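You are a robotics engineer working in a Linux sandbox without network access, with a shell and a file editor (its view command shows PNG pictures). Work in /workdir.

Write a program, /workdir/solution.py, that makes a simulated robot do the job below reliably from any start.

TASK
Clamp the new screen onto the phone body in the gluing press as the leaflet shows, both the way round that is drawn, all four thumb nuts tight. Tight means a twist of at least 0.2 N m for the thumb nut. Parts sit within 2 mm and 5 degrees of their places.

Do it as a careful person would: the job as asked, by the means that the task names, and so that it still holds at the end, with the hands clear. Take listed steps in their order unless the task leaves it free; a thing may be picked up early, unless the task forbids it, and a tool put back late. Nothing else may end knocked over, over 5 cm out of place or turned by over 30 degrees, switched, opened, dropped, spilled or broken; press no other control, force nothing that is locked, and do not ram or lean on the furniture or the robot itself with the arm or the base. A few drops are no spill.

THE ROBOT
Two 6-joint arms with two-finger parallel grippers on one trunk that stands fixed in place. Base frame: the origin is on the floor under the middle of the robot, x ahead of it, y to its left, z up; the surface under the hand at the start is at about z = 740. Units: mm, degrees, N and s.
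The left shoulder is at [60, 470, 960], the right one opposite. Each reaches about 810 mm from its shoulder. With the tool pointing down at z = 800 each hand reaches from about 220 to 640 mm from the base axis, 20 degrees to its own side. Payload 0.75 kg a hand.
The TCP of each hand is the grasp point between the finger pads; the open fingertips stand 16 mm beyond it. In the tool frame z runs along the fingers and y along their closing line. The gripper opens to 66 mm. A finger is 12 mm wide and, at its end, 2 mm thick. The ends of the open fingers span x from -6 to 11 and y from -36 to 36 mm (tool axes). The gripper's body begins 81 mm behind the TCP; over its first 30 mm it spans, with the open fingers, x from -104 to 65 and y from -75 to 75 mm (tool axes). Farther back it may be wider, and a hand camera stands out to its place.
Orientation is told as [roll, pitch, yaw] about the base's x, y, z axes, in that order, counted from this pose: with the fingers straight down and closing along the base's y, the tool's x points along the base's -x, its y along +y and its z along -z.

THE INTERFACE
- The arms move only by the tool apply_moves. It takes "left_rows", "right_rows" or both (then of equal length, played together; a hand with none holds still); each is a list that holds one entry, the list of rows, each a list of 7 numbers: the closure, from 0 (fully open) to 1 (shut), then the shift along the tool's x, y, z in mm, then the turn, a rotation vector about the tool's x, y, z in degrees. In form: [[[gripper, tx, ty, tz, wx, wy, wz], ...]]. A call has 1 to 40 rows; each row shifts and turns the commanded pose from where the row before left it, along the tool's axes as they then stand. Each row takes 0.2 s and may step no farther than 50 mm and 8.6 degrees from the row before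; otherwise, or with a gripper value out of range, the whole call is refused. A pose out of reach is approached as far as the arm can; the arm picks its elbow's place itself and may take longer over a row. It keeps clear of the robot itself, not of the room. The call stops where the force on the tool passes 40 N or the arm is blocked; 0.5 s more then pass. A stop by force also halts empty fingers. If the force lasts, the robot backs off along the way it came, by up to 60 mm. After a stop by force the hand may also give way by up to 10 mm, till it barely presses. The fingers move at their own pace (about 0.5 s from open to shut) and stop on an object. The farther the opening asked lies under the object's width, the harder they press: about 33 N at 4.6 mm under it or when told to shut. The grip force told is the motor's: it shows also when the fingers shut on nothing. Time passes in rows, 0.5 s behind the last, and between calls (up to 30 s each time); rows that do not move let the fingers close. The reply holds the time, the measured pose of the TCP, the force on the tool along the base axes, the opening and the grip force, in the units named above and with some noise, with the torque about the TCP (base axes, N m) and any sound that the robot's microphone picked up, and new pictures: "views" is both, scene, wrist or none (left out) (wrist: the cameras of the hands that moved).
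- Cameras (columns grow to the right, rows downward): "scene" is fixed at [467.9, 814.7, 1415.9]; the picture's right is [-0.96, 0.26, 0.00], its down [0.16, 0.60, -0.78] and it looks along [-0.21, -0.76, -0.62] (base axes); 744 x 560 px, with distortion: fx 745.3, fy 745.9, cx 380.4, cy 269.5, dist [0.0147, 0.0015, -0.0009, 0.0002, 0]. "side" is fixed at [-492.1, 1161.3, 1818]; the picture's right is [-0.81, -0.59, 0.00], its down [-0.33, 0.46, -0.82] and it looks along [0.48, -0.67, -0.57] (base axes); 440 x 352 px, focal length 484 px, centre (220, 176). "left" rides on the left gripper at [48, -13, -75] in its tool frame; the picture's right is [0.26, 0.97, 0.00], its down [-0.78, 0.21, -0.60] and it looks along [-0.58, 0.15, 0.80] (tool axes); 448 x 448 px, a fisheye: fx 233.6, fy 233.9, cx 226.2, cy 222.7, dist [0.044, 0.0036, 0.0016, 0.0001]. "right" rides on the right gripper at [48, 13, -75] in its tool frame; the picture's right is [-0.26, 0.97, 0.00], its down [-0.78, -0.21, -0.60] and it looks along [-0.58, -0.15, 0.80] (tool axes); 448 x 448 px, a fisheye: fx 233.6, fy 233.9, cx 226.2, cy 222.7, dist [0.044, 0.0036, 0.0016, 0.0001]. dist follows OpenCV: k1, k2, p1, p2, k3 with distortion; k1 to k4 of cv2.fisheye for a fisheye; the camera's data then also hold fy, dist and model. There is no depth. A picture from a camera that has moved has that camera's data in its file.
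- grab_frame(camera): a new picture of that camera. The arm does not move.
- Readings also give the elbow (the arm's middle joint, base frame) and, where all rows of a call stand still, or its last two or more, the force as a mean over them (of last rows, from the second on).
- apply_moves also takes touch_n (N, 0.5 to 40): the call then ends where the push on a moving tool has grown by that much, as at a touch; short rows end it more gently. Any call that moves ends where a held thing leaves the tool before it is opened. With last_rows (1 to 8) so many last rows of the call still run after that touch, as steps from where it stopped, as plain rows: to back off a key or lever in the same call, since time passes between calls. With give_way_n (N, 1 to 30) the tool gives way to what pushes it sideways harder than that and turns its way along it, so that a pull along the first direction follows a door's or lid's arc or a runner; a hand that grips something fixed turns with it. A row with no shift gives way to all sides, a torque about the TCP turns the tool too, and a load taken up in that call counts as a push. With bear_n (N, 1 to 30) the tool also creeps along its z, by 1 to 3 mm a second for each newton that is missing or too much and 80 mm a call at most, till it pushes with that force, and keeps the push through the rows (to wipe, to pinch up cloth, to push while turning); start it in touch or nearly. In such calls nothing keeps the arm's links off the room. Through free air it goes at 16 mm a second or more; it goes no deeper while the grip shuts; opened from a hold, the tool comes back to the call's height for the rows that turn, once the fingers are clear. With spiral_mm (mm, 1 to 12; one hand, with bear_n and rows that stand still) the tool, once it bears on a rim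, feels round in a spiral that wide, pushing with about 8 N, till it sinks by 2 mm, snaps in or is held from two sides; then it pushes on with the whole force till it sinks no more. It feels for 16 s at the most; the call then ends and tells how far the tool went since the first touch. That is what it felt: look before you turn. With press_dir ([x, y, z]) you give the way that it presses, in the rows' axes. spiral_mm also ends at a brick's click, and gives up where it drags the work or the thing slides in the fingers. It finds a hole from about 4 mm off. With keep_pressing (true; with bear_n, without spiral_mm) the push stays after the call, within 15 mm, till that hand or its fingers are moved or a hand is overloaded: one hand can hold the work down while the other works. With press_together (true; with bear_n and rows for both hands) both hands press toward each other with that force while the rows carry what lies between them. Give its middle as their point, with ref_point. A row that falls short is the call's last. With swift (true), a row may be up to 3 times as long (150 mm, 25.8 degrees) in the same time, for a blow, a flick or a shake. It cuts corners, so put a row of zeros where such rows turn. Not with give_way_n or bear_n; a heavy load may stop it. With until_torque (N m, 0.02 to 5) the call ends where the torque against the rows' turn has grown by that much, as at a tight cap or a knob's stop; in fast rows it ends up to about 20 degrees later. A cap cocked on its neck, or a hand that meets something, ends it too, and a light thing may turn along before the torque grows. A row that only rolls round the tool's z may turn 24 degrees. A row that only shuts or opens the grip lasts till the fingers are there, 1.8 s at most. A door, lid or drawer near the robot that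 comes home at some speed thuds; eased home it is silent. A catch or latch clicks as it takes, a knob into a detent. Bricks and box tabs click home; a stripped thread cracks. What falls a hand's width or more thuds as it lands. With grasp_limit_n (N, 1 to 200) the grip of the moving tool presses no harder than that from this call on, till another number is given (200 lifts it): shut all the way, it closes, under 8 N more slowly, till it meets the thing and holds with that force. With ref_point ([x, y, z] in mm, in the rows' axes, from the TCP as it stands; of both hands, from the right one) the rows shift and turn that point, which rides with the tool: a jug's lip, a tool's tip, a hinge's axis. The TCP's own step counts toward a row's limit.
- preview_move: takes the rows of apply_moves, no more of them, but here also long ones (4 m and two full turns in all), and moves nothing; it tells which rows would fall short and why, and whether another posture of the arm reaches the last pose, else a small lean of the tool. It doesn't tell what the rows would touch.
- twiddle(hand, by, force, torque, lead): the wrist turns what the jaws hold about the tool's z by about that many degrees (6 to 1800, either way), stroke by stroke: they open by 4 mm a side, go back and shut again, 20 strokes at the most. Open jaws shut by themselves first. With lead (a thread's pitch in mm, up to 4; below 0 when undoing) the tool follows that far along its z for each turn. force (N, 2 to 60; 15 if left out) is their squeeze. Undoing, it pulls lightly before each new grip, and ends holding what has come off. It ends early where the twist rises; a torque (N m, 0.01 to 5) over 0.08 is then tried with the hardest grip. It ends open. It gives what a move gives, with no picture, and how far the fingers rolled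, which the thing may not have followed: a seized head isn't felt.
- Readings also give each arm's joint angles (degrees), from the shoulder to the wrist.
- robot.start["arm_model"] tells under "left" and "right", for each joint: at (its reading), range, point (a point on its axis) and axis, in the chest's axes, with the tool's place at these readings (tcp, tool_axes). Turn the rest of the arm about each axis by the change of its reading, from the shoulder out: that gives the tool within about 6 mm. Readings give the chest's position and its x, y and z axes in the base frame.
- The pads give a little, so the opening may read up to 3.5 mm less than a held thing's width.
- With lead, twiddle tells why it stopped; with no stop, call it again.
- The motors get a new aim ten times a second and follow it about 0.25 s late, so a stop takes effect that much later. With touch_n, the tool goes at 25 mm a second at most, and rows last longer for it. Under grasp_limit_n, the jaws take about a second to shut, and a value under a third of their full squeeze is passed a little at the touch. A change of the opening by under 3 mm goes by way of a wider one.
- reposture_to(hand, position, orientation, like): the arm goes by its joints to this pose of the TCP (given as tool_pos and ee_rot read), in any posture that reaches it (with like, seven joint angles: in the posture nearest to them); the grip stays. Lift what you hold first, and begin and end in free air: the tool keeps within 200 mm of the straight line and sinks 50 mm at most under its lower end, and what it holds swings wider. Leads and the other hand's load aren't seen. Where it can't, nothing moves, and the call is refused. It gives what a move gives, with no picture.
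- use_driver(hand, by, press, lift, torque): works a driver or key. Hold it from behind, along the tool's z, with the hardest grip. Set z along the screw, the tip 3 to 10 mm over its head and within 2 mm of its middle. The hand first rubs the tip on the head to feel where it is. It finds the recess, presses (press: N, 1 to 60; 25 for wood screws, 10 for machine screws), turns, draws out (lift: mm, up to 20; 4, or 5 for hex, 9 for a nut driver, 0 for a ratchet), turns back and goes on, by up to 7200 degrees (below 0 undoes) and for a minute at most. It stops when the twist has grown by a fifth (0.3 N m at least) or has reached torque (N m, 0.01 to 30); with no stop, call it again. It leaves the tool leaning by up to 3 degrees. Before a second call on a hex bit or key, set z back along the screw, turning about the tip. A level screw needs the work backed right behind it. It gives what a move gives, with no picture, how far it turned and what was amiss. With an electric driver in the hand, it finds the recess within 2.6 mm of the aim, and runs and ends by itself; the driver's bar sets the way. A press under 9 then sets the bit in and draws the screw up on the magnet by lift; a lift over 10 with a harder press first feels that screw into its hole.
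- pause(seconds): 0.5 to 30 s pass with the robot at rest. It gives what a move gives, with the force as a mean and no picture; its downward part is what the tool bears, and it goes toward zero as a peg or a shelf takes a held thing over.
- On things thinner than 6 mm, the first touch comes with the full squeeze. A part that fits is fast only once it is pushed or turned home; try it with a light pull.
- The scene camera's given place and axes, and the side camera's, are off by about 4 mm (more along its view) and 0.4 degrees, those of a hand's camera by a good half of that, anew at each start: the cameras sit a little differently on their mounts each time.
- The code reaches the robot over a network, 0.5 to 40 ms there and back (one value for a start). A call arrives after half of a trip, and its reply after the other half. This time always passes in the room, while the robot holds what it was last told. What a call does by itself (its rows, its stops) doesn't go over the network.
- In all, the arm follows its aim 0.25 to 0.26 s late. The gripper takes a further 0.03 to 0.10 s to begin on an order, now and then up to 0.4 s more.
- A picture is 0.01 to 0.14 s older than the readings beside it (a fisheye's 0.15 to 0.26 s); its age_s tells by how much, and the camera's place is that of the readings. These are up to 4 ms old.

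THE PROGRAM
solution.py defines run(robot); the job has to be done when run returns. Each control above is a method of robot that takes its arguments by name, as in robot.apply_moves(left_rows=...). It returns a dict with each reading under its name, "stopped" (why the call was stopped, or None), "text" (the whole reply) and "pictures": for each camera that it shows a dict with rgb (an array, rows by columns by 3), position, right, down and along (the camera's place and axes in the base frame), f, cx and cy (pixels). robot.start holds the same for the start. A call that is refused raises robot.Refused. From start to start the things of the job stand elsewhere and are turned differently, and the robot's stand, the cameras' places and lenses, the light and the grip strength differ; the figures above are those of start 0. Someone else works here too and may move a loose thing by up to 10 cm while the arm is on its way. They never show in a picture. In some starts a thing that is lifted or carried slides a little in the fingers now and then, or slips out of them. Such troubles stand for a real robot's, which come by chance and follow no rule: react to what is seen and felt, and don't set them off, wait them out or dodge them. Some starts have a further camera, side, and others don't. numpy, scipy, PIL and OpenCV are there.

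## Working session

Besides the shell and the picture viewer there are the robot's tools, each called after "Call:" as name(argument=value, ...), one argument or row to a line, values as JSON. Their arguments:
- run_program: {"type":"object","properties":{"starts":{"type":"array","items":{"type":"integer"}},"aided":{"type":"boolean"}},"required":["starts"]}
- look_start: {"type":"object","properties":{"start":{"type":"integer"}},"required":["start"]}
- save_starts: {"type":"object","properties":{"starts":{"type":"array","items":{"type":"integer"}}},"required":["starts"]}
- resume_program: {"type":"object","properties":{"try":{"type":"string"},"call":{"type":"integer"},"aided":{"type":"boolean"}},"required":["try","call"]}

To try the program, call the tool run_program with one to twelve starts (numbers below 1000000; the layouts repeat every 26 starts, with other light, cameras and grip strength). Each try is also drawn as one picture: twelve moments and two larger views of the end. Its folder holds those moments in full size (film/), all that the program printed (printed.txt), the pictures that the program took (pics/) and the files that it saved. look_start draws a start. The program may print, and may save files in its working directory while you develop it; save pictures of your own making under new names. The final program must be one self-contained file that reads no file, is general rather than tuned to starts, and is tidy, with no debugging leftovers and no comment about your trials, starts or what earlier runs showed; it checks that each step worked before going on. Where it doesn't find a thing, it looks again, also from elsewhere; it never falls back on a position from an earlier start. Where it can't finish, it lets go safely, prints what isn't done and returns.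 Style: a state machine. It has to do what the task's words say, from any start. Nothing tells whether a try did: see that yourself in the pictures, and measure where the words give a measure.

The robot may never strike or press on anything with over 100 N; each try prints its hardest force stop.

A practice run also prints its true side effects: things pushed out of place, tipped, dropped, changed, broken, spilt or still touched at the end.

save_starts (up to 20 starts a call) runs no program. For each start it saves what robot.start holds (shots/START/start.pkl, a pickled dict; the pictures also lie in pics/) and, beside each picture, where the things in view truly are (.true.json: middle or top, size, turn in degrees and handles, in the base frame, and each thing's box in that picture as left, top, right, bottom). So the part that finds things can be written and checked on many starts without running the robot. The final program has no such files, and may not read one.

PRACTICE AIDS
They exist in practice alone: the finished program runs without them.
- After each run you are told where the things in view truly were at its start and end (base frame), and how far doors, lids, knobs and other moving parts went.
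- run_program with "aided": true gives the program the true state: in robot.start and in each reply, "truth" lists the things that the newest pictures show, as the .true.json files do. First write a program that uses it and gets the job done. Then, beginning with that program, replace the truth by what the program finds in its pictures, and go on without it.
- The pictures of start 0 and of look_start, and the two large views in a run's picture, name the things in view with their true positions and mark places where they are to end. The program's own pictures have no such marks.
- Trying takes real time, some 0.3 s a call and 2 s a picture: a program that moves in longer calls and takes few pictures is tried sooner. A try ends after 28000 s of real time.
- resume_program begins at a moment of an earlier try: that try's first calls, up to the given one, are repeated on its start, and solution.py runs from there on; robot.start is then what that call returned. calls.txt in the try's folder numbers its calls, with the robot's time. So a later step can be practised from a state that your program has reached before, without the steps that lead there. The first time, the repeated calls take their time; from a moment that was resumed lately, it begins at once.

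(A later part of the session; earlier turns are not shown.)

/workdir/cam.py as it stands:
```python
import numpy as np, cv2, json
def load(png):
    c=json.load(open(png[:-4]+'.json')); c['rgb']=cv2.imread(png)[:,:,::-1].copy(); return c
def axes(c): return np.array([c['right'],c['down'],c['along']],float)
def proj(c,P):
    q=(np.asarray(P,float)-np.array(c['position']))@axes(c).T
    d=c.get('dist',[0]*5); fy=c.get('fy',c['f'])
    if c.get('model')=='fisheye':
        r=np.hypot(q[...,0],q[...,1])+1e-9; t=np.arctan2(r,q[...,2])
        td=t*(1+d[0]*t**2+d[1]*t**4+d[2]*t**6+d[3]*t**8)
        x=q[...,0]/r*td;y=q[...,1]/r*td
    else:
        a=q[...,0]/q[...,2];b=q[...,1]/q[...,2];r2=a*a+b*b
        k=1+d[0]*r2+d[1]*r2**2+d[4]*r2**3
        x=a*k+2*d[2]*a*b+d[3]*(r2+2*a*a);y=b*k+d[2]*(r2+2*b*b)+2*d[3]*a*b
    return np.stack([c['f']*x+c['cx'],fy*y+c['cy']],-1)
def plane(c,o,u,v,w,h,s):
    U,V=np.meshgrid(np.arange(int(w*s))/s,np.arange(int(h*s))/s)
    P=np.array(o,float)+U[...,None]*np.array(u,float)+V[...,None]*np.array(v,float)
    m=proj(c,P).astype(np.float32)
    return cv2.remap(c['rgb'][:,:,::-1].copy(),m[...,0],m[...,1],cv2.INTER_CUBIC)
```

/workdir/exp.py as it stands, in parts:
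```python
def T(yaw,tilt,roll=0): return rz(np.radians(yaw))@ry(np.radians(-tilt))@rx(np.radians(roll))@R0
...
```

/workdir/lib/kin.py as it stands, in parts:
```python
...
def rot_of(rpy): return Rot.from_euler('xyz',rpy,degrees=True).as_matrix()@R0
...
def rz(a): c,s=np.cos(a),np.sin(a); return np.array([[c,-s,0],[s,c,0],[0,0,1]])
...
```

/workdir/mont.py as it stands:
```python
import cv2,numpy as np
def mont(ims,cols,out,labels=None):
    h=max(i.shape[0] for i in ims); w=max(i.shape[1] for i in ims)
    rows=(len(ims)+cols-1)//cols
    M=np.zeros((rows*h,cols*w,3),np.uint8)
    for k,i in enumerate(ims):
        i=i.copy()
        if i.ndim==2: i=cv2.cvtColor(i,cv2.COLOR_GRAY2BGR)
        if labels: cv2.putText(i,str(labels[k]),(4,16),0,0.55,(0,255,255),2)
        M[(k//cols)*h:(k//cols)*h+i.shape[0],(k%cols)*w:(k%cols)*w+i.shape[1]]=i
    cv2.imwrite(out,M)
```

View /workdir/v/a.png

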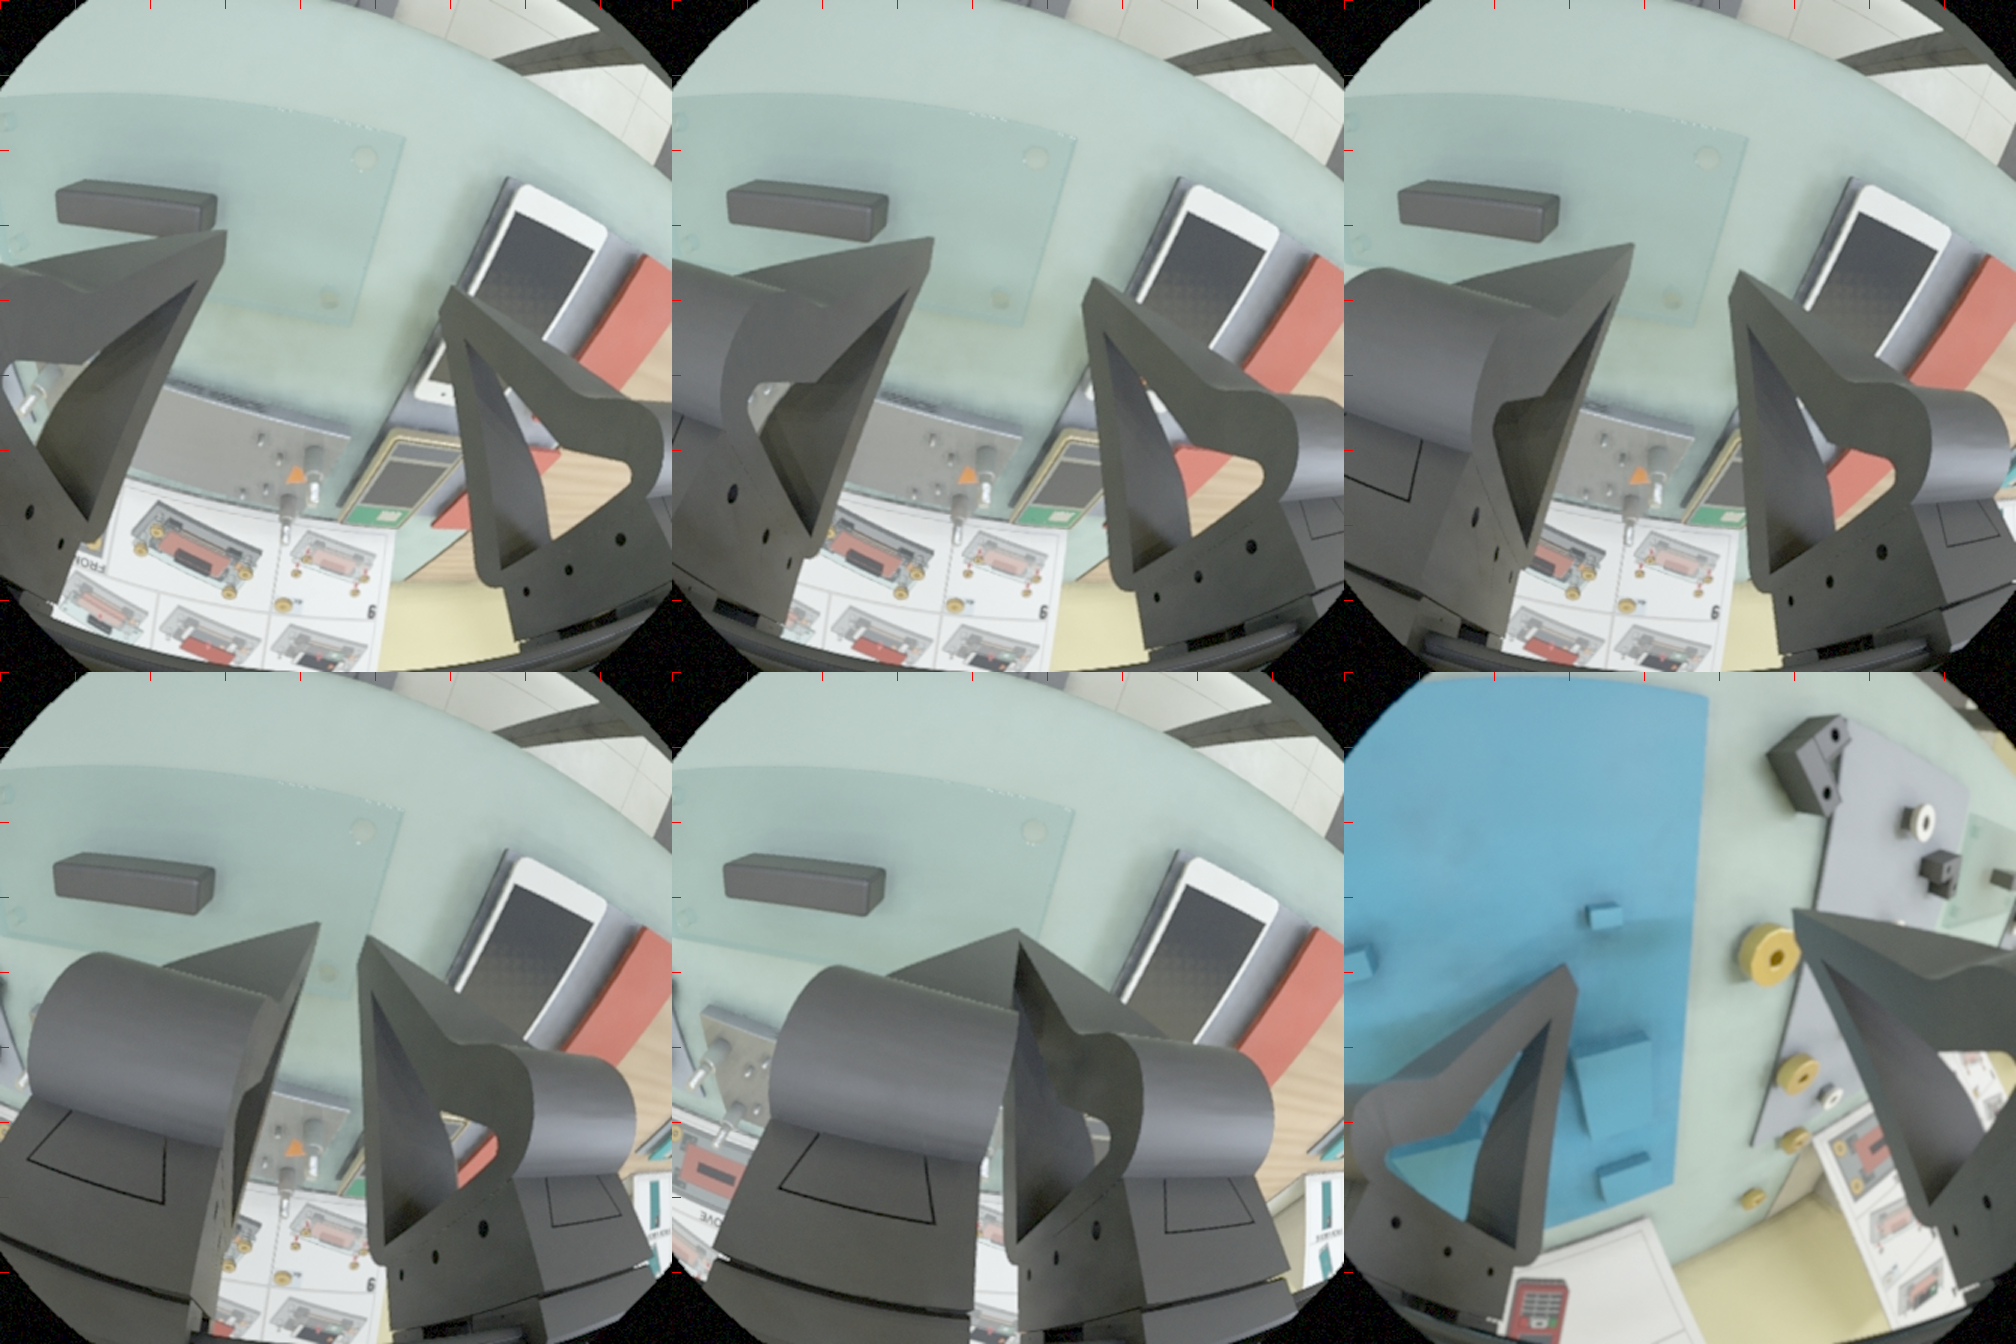

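```bash
cd /workdir; cat > t4.py <<'E'
import sys; sys.path.insert(0,'lib')
from kin import *
from cam import *
from mont import *
np.set_printoptions(precision=3,suppress=True,linewidth=180)
acc={'left':[],'right':[]}
for st in range(40):
  s=pickle.load(open(f'shots/{st}/start.pkl','rb'))
  for h in acc:
    c=s['pictures'][h];R=rot_of(s[h+'_ee_rot'])
    acc[h].append(c['rgb'].max(2))
    if st<6: print(st,h,R.T@(c['position']-s[h+'_tool_pos']),R.T@c['right'],R.T@c['along'],c['f'],c['fy'],c['cx'],c['cy'],c['dist'])
ims=[]
for h in acc:
    m=np.mean([a<60 for a in acc[h]],0);ims.append(cv2.resize((m*255).astype(np.uint8),None,fx=1.6,fy=1.6))
L=pickle.load(open(f'runs/005_start13/log.pkl','rb'))
for i,h in ((2,'left'),(42,'right')):
  c=dict(L[i]['pictures'][h]);R=rot_of(L[i][h+'_ee_rot']);p=np.array(L[i][h+'_tool_pos'])
  c['rgb']=(255*(c['rgb']/255.)**.5).astype(np.uint8)
  for sg in (-1,1):
    im=plane(c,p+R@[-40,sg*33,-80],R[:,0],R[:,2],100,110,6.5)
    for k in range(0,110,10): cv2.line(im,(0,int(k*6.5)),(700,int(k*6.5)),(0,0,255) if k==80 else (200,200,200),1);cv2.line(im,(int(k*6.5),0),(int(k*6.5),800),(0,0,255) if k==40 else (200,200,200),1)
    ims.append(im)
mont(ims,3,'v/a.png')
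E
python3 t4.py
```

```text
0 left [ 49.386 -12.341 -74.928] [ 0.257  0.966 -0.   ] [-0.577  0.154  0.802] 233.6 233.9 226.2 222.7 [0.044 0.004 0.002 0.   ]
0 right [ 47.255  12.254 -75.361] [-0.256  0.967  0.   ] [-0.577 -0.153  0.802] 233.6 233.9 226.2 222.7 [0.044 0.004 0.002 0.   ]
1 left [ 47.971 -14.219 -75.073] [ 0.256  0.967 -0.001] [-0.575  0.153  0.804] 233.6 233.9 226.2 222.7 [0.044 0.004 0.002 0.   ]
1 right [ 47.042  13.105 -75.329] [-0.256  0.967  0.   ] [-0.576 -0.153  0.803] 233.6 233.9 226.2 222.7 [0.044 0.004 0.002 0.   ]
2 left [ 47.901 -13.953 -74.761] [ 0.257  0.966 -0.001] [-0.576  0.154  0.803] 233.6 233.9 226.2 222.7 [0.044 0.004 0.002 0.   ]
2 right [ 47.411  13.529 -74.979] [-0.256  0.967 -0.002] [-0.577 -0.151  0.803] 233.6 233.9 226.2 222.7 [0.044 0.004 0.002 0.   ]
3 left [ 46.374 -13.182 -75.094] [ 0.254  0.967 -0.   ] [-0.576  0.151  0.803] 233.6 233.9 226.2 222.7 [0.044 0.004 0.002 0.   ]
3 right [ 48.01   13.176 -75.426] [-0.257  0.966  0.002] [-0.576 -0.155  0.803] 233.6 233.9 226.2 222.7 [0.044 0.004 0.002 0.   ]
4 left [ 48.781 -13.471 -75.298] [ 0.255  0.967 -0.001] [-0.576  0.153  0.803] 233.6 233.9 226.2 222.7 [0.044 0.004 0.002 0.   ]
4 right [ 47.278  12.799 -75.373] [-0.257  0.966 -0.001] [-0.576 -0.153  0.803] 233.6 233.9 226.2 222.7 [0.044 0.004 0.002 0.   ]
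5 left [ 49.217 -12.705 -75.173] [ 0.257  0.966 -0.001] [-0.577  0.154  0.802] 233.6 233.9 226.2 222.7 [0.044 0.004 0.002 0.   ]
5 right [ 46.881  12.565 -75.6  ] [-0.254  0.967 -0.001] [-0.577 -0.151  0.803] 233.6 233.9 226.2 222.7 [0.044 0.004 0.002 0.   ]
```

View /workdir/v/a.png

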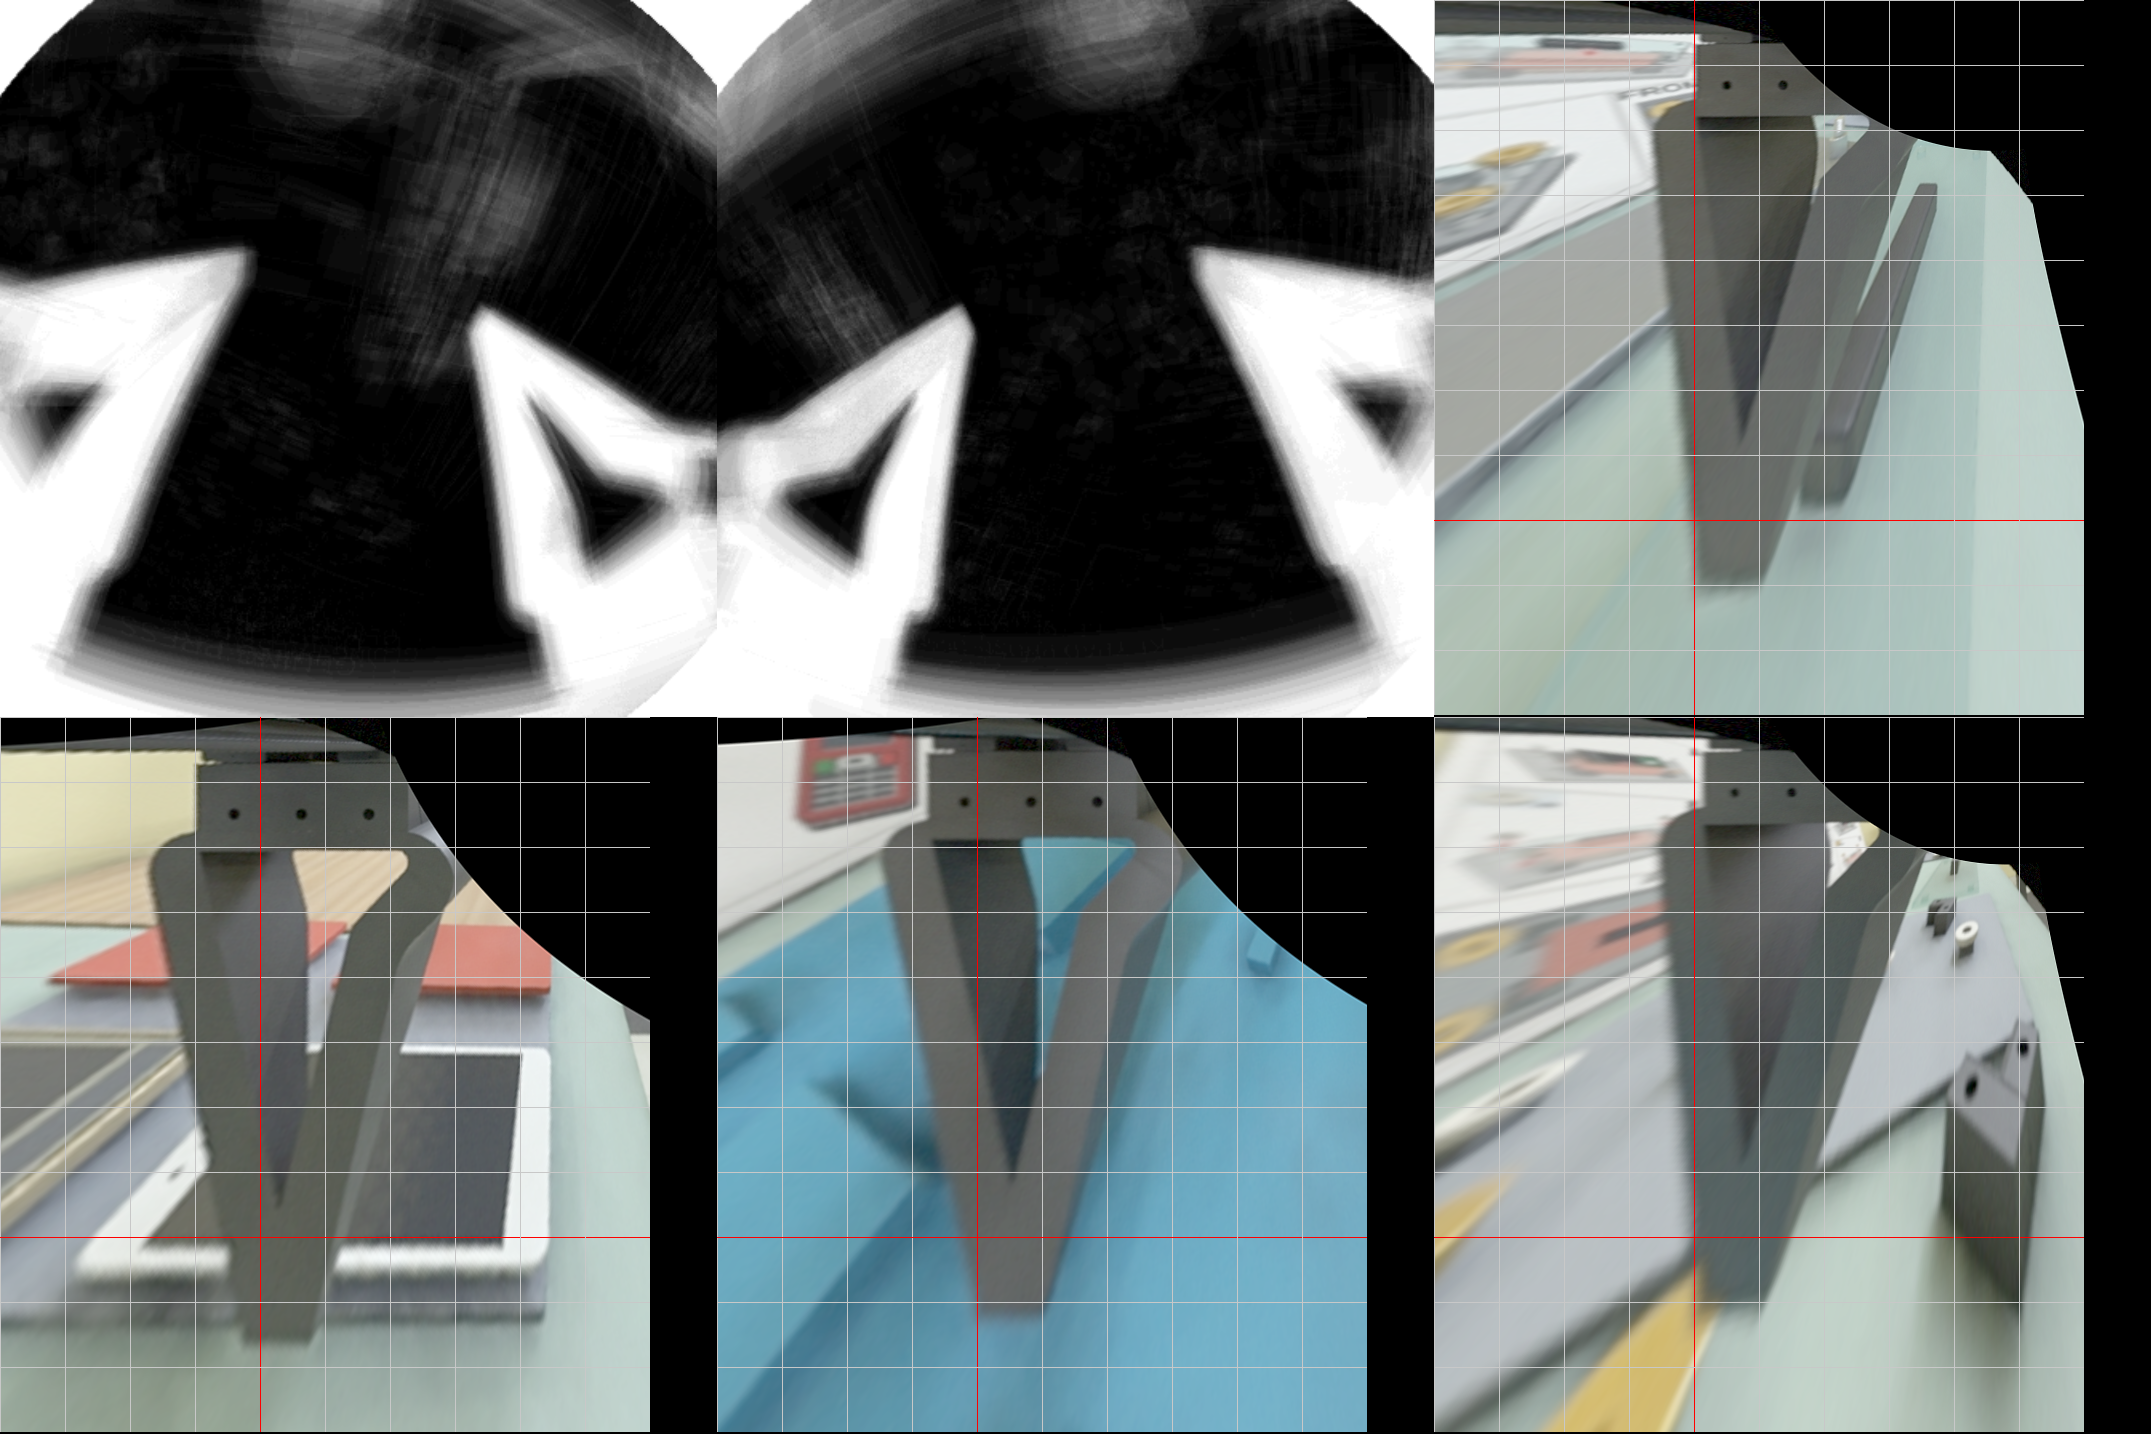

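```bash
cd /workdir; cat > lib/vis0.py <<'E'
from kin import *
def pose(R=np.eye(3),p=(0,0,0)):
    T=np.eye(4);T[:3,:3]=R;T[:3,3]=p;return T
def inv(T): return pose(T[:3,:3].T,-T[:3,:3].T@T[:3,3])
def ap(T,P): return np.asarray(P,float)@T[:3,:3].T+T[:3,3]
def expm(x): return pose(cv2.Rodrigues(np.array(x[3:],float))[0],x[:3])
def logm(T): return np.r_[T[:3,3],Rot.from_matrix(T[:3,:3]).as_rotvec()]
def skew(v): return np.array([[0,-v[2],v[1]],[v[2],0,-v[0]],[-v[1],v[0],0]])
def adj(T):
    R=T[:3,:3];A=np.zeros((6,6));A[:3,:3]=A[3:,3:]=R;A[:3,3:]=skew(T[:3,3])@R;return A
def ortho(R):
    u,_,v=np.linalg.svd(R);return u@v
class View:
    def __init__(s,c):
        s.c=c;s.rgb=c['rgb'];s.T=pose(ortho(np.array([c['right'],c['down'],c['along']]).T),c['position'])
        s.lab=cv2.GaussianBlur(cv2.cvtColor(s.rgb.astype(np.float32)/255,cv2.COLOR_RGB2Lab),(0,0),.6)
        s.ok=np.zeros(s.rgb.shape[:2],np.uint8);cv2.circle(s.ok,(226,223),250,1,-1)
    def proj(s,q):
        c=s.c;d=c['dist']
        r=np.hypot(q[...,0],q[...,1])+1e-9; t=np.arctan2(r,q[...,2]);t2=t*t
        k=t*(1+t2*(d[0]+t2*(d[1]+t2*(d[2]+t2*d[3]))))/r
        return np.stack([c['f']*q[...,0]*k+c['cx'],c['fy']*q[...,1]*k+c['cy']],-1)
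    def ray(s,uv):
        c=s.c;d=c['dist'];uv=np.asarray(uv,float)
        x=(uv[...,0]-c['cx'])/c['f'];y=(uv[...,1]-c['cy'])/c['fy'];r=np.hypot(x,y)+1e-9;t=r.copy()
        for _ in range(8): t2=t*t;t=r/(1+t2*(d[0]+t2*(d[1]+t2*(d[2]+t2*d[3]))))
        return np.stack([x/r*np.sin(t),y/r*np.sin(t),np.cos(t)],-1)
    def at(s,im,uv,mode=cv2.INTER_LINEAR):
        sh=uv.shape[:-1];m=uv.reshape(-1,sh[-1],2).astype(np.float32)
        o=cv2.remap(im,m[...,0],m[...,1],mode);return o.reshape(sh+im.shape[2:])
    def edges(s,X,P,D,W,signed,r,thr=1.0):
        q=ap(X,P);uv=s.proj(q);t=s.proj(q+.05*D@X[:3,:3].T)-uv;t/=np.linalg.norm(t,axis=1)[:,None]+1e-12
        n=np.stack([-t[:,1],t[:,0]],1)
        k=np.arange(-r-1.5,r+1.51,.5)
        g=uv[:,None,None]+n[:,None,None]*k[None,None,:,None]+t[:,None,None]*np.array([-1,0,1.])[None,:,None,None]
        pr=s.at(s.lab,g,cv2.INTER_CUBIC).mean(1);ok=s.at(s.ok,g[:,1],cv2.INTER_NEAREST)>0
        d=(pr[:,4:]-pr[:,:-4])/2*W[:,None];k=k[2:-2]
        sc=np.where(signed[:,None],d.sum(2),np.linalg.norm(d,axis=2))
        pk=(sc[:,1:-1]>=sc[:,2:])&(sc[:,1:-1]>sc[:,:-2])&(sc[:,1:-1]>thr)&ok[:,5:-1]&ok[:,1:-5]
        val=pk*np.sqrt(np.abs(sc[:,1:-1]))*np.exp(-.5*(k[1:-1]/(r*.8))**2)
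        i=val.argmax(1);a=np.arange(len(P));good=(val[a,i]>0)&ok[:,len(ok[0])//2];i=i+1
        off=k[i]+.25*(sc[a,i-1]-sc[a,i+1])/np.minimum(sc[a,i-1]-2*sc[a,i]+sc[a,i+1],-1e-6)
        return uv+n*off[:,None],n,good,ok[:,len(ok[0])//2],sc[a,i]
    def jac(s,X,P,n):
        q=ap(X,P);uv=s.proj(q)
        G=np.stack([((s.proj(q+.01*X[:3,j])-uv)*n).sum(1)*100 for j in range(3)],1)
        return uv,np.c_[G,np.cross(P,G)]
    def fit(s,X0,model,cov,ranges=(8,5,3,2,2),start=None,sigma=1.0):
        X=X0 if start is None else start;I0=np.linalg.inv(cov)
        for r in ranges:
            P,D,W,sg=model(inv(X)[:3,3])
            m,n,good,vis,_=s.edges(X,P,D,W,sg,r)
            for it in range(3):
                uv,J=s.jac(X,P,n);e=((m-uv)*n).sum(1)
                w=good/(1+(e/(r*(.5,.3,.25)[it]))**2)**2/sigma**2
                H=(J.T*w)@J+I0
                X=X@expm(np.linalg.solve(H,J.T@(w*e)-I0@logm(inv(X0)@X)))
        inl=good&(abs(e)<.8)
        return X,dict(H=H-I0,inl=inl,vis=vis,e=e,m=m,n=n,P=P,uv=uv,good=good,frac=inl.sum()/max(1,vis.sum()))
def seg(a,b,step):
    a=np.array(a,float);b=np.array(b,float);l=np.linalg.norm(b-a);n=max(1,int(round(l/step)))
    return a+(b-a)*((np.arange(n)+.5)/n)[:,None],np.tile((b-a)/l,(n,1))
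def pack(items):
    return (np.vstack([i[0] for i in items]),np.vstack([i[1] for i in items]),np.vstack([np.tile(i[2],(len(i[0]),1)) for i in items]).astype(float),np.concatenate([np.full(len(i[0]),i[3]) for i in items]))
def poly(V,step,W,sg): return [seg(V[i],V[(i+1)%len(V)],step)+(W,sg) for i in range(len(V))]
def draw(v,info,sc=2):
    im=cv2.resize(v.rgb[:,:,::-1],None,fx=sc,fy=sc,interpolation=cv2.INTER_CUBIC)
    for uv,a,b in zip(info['uv'],info['inl'],info['vis']):
        if b: cv2.circle(im,tuple(((uv+.5)*sc*16-8).astype(int)),16,(0,255,0) if a else (0,0,255),-1,cv2.LINE_AA,4)
    return im
E
cat > t5.py <<'E'
import sys; sys.path.insert(0,'lib')
from vis0 import *
from mont import *
np.set_printoptions(precision=2,suppress=True,linewidth=180)
def base(eye):
    return pack(poly([(-110,-55,12),(110,-55,12),(110,55,12),(-110,55,12)],3,(.6,1.5,1.),False)+poly([(-106,0,12),(-84,-13,12),(-84,13,12)],1.5,(0,.3,.3),False))
def coarse(v,X0):
    best=[]
    P,D,W,sg=base(0)
    gx=cv2.Sobel(v.lab*[.6,1.5,1.],cv2.CV_64F,1,0)/8;gy=cv2.Sobel(v.lab*[.6,1.5,1.],cv2.CV_64F,0,1)/8
    G=cv2.GaussianBlur(np.minimum(np.sqrt((gx**2+gy**2).sum(2)),3).astype(np.float32),(0,0),1.5)*v.ok
    for a in np.radians(np.arange(-5,6,1.)):
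      for z in (-12,-8,-4,0,4,8):
        g=np.array([(x,y,z) for x in np.arange(-20,21,2) for y in np.arange(-20,21,2)],float)
        Q=(P@rz(a).T)[None,::3]+g[:,None];s=v.at(G,v.proj(ap(X0,Q))).sum(1);i=s.argmax();best.append((s[i],a,g[i]))
    s,a,g=max(best,key=lambda b:b[0]);return X0@pose(rz(a),g)
out={};ims=[]
for st in (0,3,8,13):
  L=pickle.load(open(f'runs/005_start{st}/log.pkl','rb'))
  B=[t for t in L[0]['truth'] if t['name']=='press base'][0]
  TB=pose(rz(np.radians(B['yaw'])),B['centre'][:2]+[740])
  for i in range(8,20):
    o=L[i];v=View(o['pictures']['left'])
    v.ok[cv2.dilate((cv2.GaussianBlur(v.rgb.max(2),(0,0),2)<52).astype(np.uint8),np.ones((7,7)))>0]=0
    X0=inv(v.T)@TB
    X,info=v.fit(X0,base,np.diag([15,15,15,.08,.08,.08])**2,ranges=(8,8,5,5,3,2,2),start=coarse(v,X0))
    Tc=TB@inv(X)
    print(st,i,round(info['frac'],2),info['vis'].sum(),np.round(np.std(info['e'][info['inl']]),2),Tc[:3,3]-v.T[:3,3],np.degrees(Rot.from_matrix(Tc[:3,:3]@v.T[:3,:3].T).as_rotvec()),o['left_joint angles'])
    out[st,i]=(X,info['H'],info['frac'])
    if st==13: ims.append(draw(v,info,1.2))
pickle.dump(out,open('fit5.pkl','wb'))
mont(ims,4,'v/a.png')
E
python3 t5.py
```

```text
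0 8 0.95 219 0.24 [ 2.38 -1.46 -0.53] [-0.17 -0.06 -0.85] [42.9, 38.5, 0.0, 77.3, 0.1, 64.4, 42.8]
0 9 0.96 196 0.17 [ 0.72 -2.86 -1.  ] [-0.04 -0.13 -0.65] [42.9, 39.4, 0.0, 76.9, 0.1, 63.4, -1.8]
0 10 0.91 243 0.32 [ 1.04 -2.65 -0.15] [ 0.02 -0.03 -0.76] [49.7, 39.4, 0.0, 78.5, -1.0, 53.0, 5.2]
0 11 0.58 240 0.31 [ 2.81 -4.2   5.82] [ 0.33  2.12 -0.46] [50.3, 30.8, 0.0, 102.7, -6.3, 22.7, 10.8]
0 12 0.97 264 0.22 [-0.24 -2.42 -0.44] [ 0.   -0.17 -0.74] [42.4, 37.6, 0.0, 73.0, 0.2, 69.3, -27.5]
0 13 0.97 259 0.24 [ 0.49 -2.63  0.23] [ 0.12  0.24 -0.65] [37.9, 37.6, 0.0, 80.6, 0.2, 61.3, -52.2]
0 14 0.89 253 0.23 [-0.49 -2.44 -0.05] [ 0.03 -0.23 -0.91] [34.5, 36.6, 0.0, 87.9, 22.5, 47.4, -69.7]
0 15 0.93 255 0.23 [-0.31 -3.95  0.71] [ 0.48  0.39 -0.52] [45.6, 50.9, 0.0, 56.0, -6.6, 80.1, -43.2]
0 16 0.87 185 0.33 [ 2.57 -0.56 -1.76] [-0.16 -0.55 -1.01] [47.7, 33.6, 0.0, 94.4, -22.1, 41.3, 62.9]
0 17 0.9 184 0.24 [ 2.51 -3.24  0.29] [ 0.18 -0.01 -0.33] [42.8, 37.7, 0.0, 83.1, -13.4, 48.8, 50.8]
0 18 0.92 141 0.2 [ 4.85 -5.23 -0.91] [ 1.57  0.52 -0.45] [40.3, 34.9, 0.0, 88.0, 0.2, 57.9, 69.8]
0 19 0.94 244 0.24 [ 1.1  -1.   -0.47] [-0.16 -0.12 -0.83] [48.8, 31.6, 0.0, 78.2, -3.5, 62.3, 20.5]
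3 8 0.96 209 0.19 [ 5.33  9.42 -1.61] [ 2.58  2.68 -1.92] [46.8, 44.6, 0.0, 65.5, 0.4, 70.2, 46.8]
3 9 0.96 197 0.19 [ 6.97  7.4  -0.98] [ 2.71  2.37 -1.81] [46.8, 45.2, 0.0, 65.9, 0.4, 68.7, 1.6]
3 10 0.91 242 0.26 [ 9.13  8.23 -2.07] [ 3.12  2.1  -1.84] [53.0, 45.5, 0.0, 67.5, -1.3, 58.0, 8.3]
3 11 0.59 249 0.28 [ 8.83 11.91 10.26] [ 2.11  5.08 -2.75] [54.2, 35.6, 0.0, 93.5, -8.1, 27.4, 15.9]
3 12 0.97 263 0.21 [8.12 5.57 0.33] [ 2.93  2.66 -1.73] [46.1, 43.5, 0.0, 62.0, 0.4, 74.5, -24.1]
3 13 0.93 248 0.2 [ 7.54  4.61 -1.19] [ 2.61  2.77 -1.9 ] [42.3, 43.7, 0.0, 71.5, 0.4, 65.6, -47.8]
3 14 0.89 247 0.2 [ 6.19  2.75 -3.23] [ 1.62  2.3  -3.04] [39.0, 40.3, 0.0, 80.9, 21.0, 49.1, -63.5]
3 15 0.94 254 0.26 [10.22  4.7   1.71] [ 3.21  3.61 -1.2 ] [48.9, 60.0, 0.0, 38.3, -6.1, 89.2, -40.7]
3 16 0.86 164 0.28 [ 7.86 10.85 -4.88] [ 3.78  1.41 -0.9 ] [51.6, 38.5, 0.0, 85.1, -20.9, 46.9, 64.6]
3 17 0.72 174 0.34 [10.3  19.98  1.5 ] [-1.38  4.19 -1.21] [47.0, 43.0, 0.0, 73.1, -13.2, 54.3, 53.8]
3 18 0.91 137 0.32 [ 1.96 14.81 -2.91] [-0.02  2.19 -2.33] [44.5, 39.9, 0.0, 79.1, 0.3, 62.0, 74.1]
3 19 0.9 241 0.19 [ 8.14  9.88 -2.87] [ 3.07  2.07 -1.64] [52.6, 37.8, 0.0, 67.5, -4.0, 67.2, 24.2]
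8 8 0.84 238 0.24 [ 0.86  1.28 -7.07] [ 2.22 -0.81  2.  ] [40.9, 28.8, 0.0, 94.2, 0.2, 56.5, 40.6]
8 9 0.57 192 0.24 [ -4.35 -28.84 -13.8 ] [ 1.79 -3.7   1.94] [40.9, 29.8, 0.0, 94.7, 0.1, 55.0, -3.6]
8 10 0.86 242 0.23 [ 0.28  1.82 -7.18] [ 1.43 -0.63  1.68] [48.2, 29.8, 0.0, 96.6, -0.4, 44.5, 3.1]
8 11 0.79 237 0.26 [ 2.19  1.51 -7.34] [0.56 0.35 0.91] [49.0, 22.9, 0.0, 117.1, -6.4, 15.9, 9.8]
8 12 0.92 270 0.29 [-2.65 -0.36 -5.43] [ 2.11 -1.27  2.31] [40.3, 27.1, 0.0, 91.2, 0.3, 61.7, -29.6]
8 13 0.69 258 0.25 [ 6.96 10.36 -2.72] [1.3  2.71 2.13] [35.4, 28.5, 0.0, 97.0, 0.2, 53.9, -54.9]
8 14 0.63 250 0.23 [ 3.46 11.4  -3.  ] [1.19 4.09 1.23] [30.9, 28.4, 0.0, 102.7, 26.1, 42.6, -77.7]
8 15 0.94 258 0.35 [ 1.14 -1.   -2.05] [ 2.59 -0.7   2.37] [44.1, 38.8, 0.0, 79.4, -7.3, 68.9, -42.8]
8 16 0.85 149 0.28 [ 3.76  0.3  -5.8 ] [ 1.21 -1.03  1.83] [46.3, 25.0, 0.0, 109.9, -25.6, 34.4, 66.1]
8 17 0.87 120 0.19 [ 3.06  0.45 -4.56] [ 1.19 -0.24  1.98] [40.9, 28.9, 0.0, 100.0, -14.6, 40.7, 51.1]
8 18 0.65 105 0.29 [ -1.77 -13.89 -22.21] [-1.65 -3.93  0.95] [37.9, 26.3, 0.0, 103.6, 0.2, 50.7, 67.3]
8 19 0.8 236 0.18 [ 1.6   1.3  -5.89] [ 1.54 -0.61  2.07] [47.6, 20.7, 0.0, 96.1, -3.7, 55.2, 20.1]
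13 8 0.93 221 0.24 [4.01 8.39 0.43] [-0.93  2.84  1.22] [38.8, 31.7, 0.0, 89.7, 0.2, 58.6, 38.9]
13 9 0.95 171 0.17 [ 3.29  6.4  -0.33] [-0.72  2.52  1.45] [38.7, 32.6, 0.0, 89.8, 0.4, 57.4, -6.3]
13 10 0.9 225 0.27 [ 4.93  6.9  -0.3 ] [-0.28  2.82  1.55] [45.8, 32.3, 0.0, 92.1, 0.1, 46.9, 0.7]
13 11 0.81 220 0.28 [ 6.34  8.51 -1.68] [-0.06  2.46  1.76] [45.8, 24.8, 0.0, 113.3, -0.2, 17.9, 0.9]
13 12 0.98 262 0.22 [ 2.24  6.04 -1.25] [-0.87  2.57  1.22] [37.9, 30.0, 0.0, 85.9, 0.3, 63.9, -32.1]
13 13 0.78 251 0.26 [-3.62  1.03  0.06] [0.95 0.63 1.49] [33.1, 31.3, 0.0, 91.6, 0.5, 56.8, -57.0]
13 14 0.86 252 0.3 [-0.93  2.3  -0.51] [-0.86  0.89  1.29] [29.1, 31.0, 0.0, 97.9, 25.1, 45.2, -78.0]
13 15 0.93 255 0.21 [ 3.34  5.3  -0.45] [-0.19  3.03  1.54] [41.9, 41.5, 0.0, 74.2, -7.3, 70.9, -45.5]
13 16 0.87 164 0.2 [ 2.9   8.14 -0.02] [0.56 2.13 2.61] [43.3, 27.2, 0.0, 106.0, -23.5, 35.3, 61.1]
13 17 0.91 174 0.21 [ 4.19  8.86 -0.22] [-0.35  2.68  1.92] [38.5, 31.0, 0.0, 95.7, -13.5, 42.2, 47.8]
13 18 0.95 132 0.24 [3.79 8.74 0.27] [-1.11  2.96  1.57] [35.4, 28.9, 0.0, 98.9, 0.4, 52.7, 64.9]
13 19 0.96 230 0.23 [ 4.4   9.01 -0.85] [-0.65  2.9   1.09] [44.8, 22.9, 0.0, 92.6, -3.0, 56.2, 16.6]
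```

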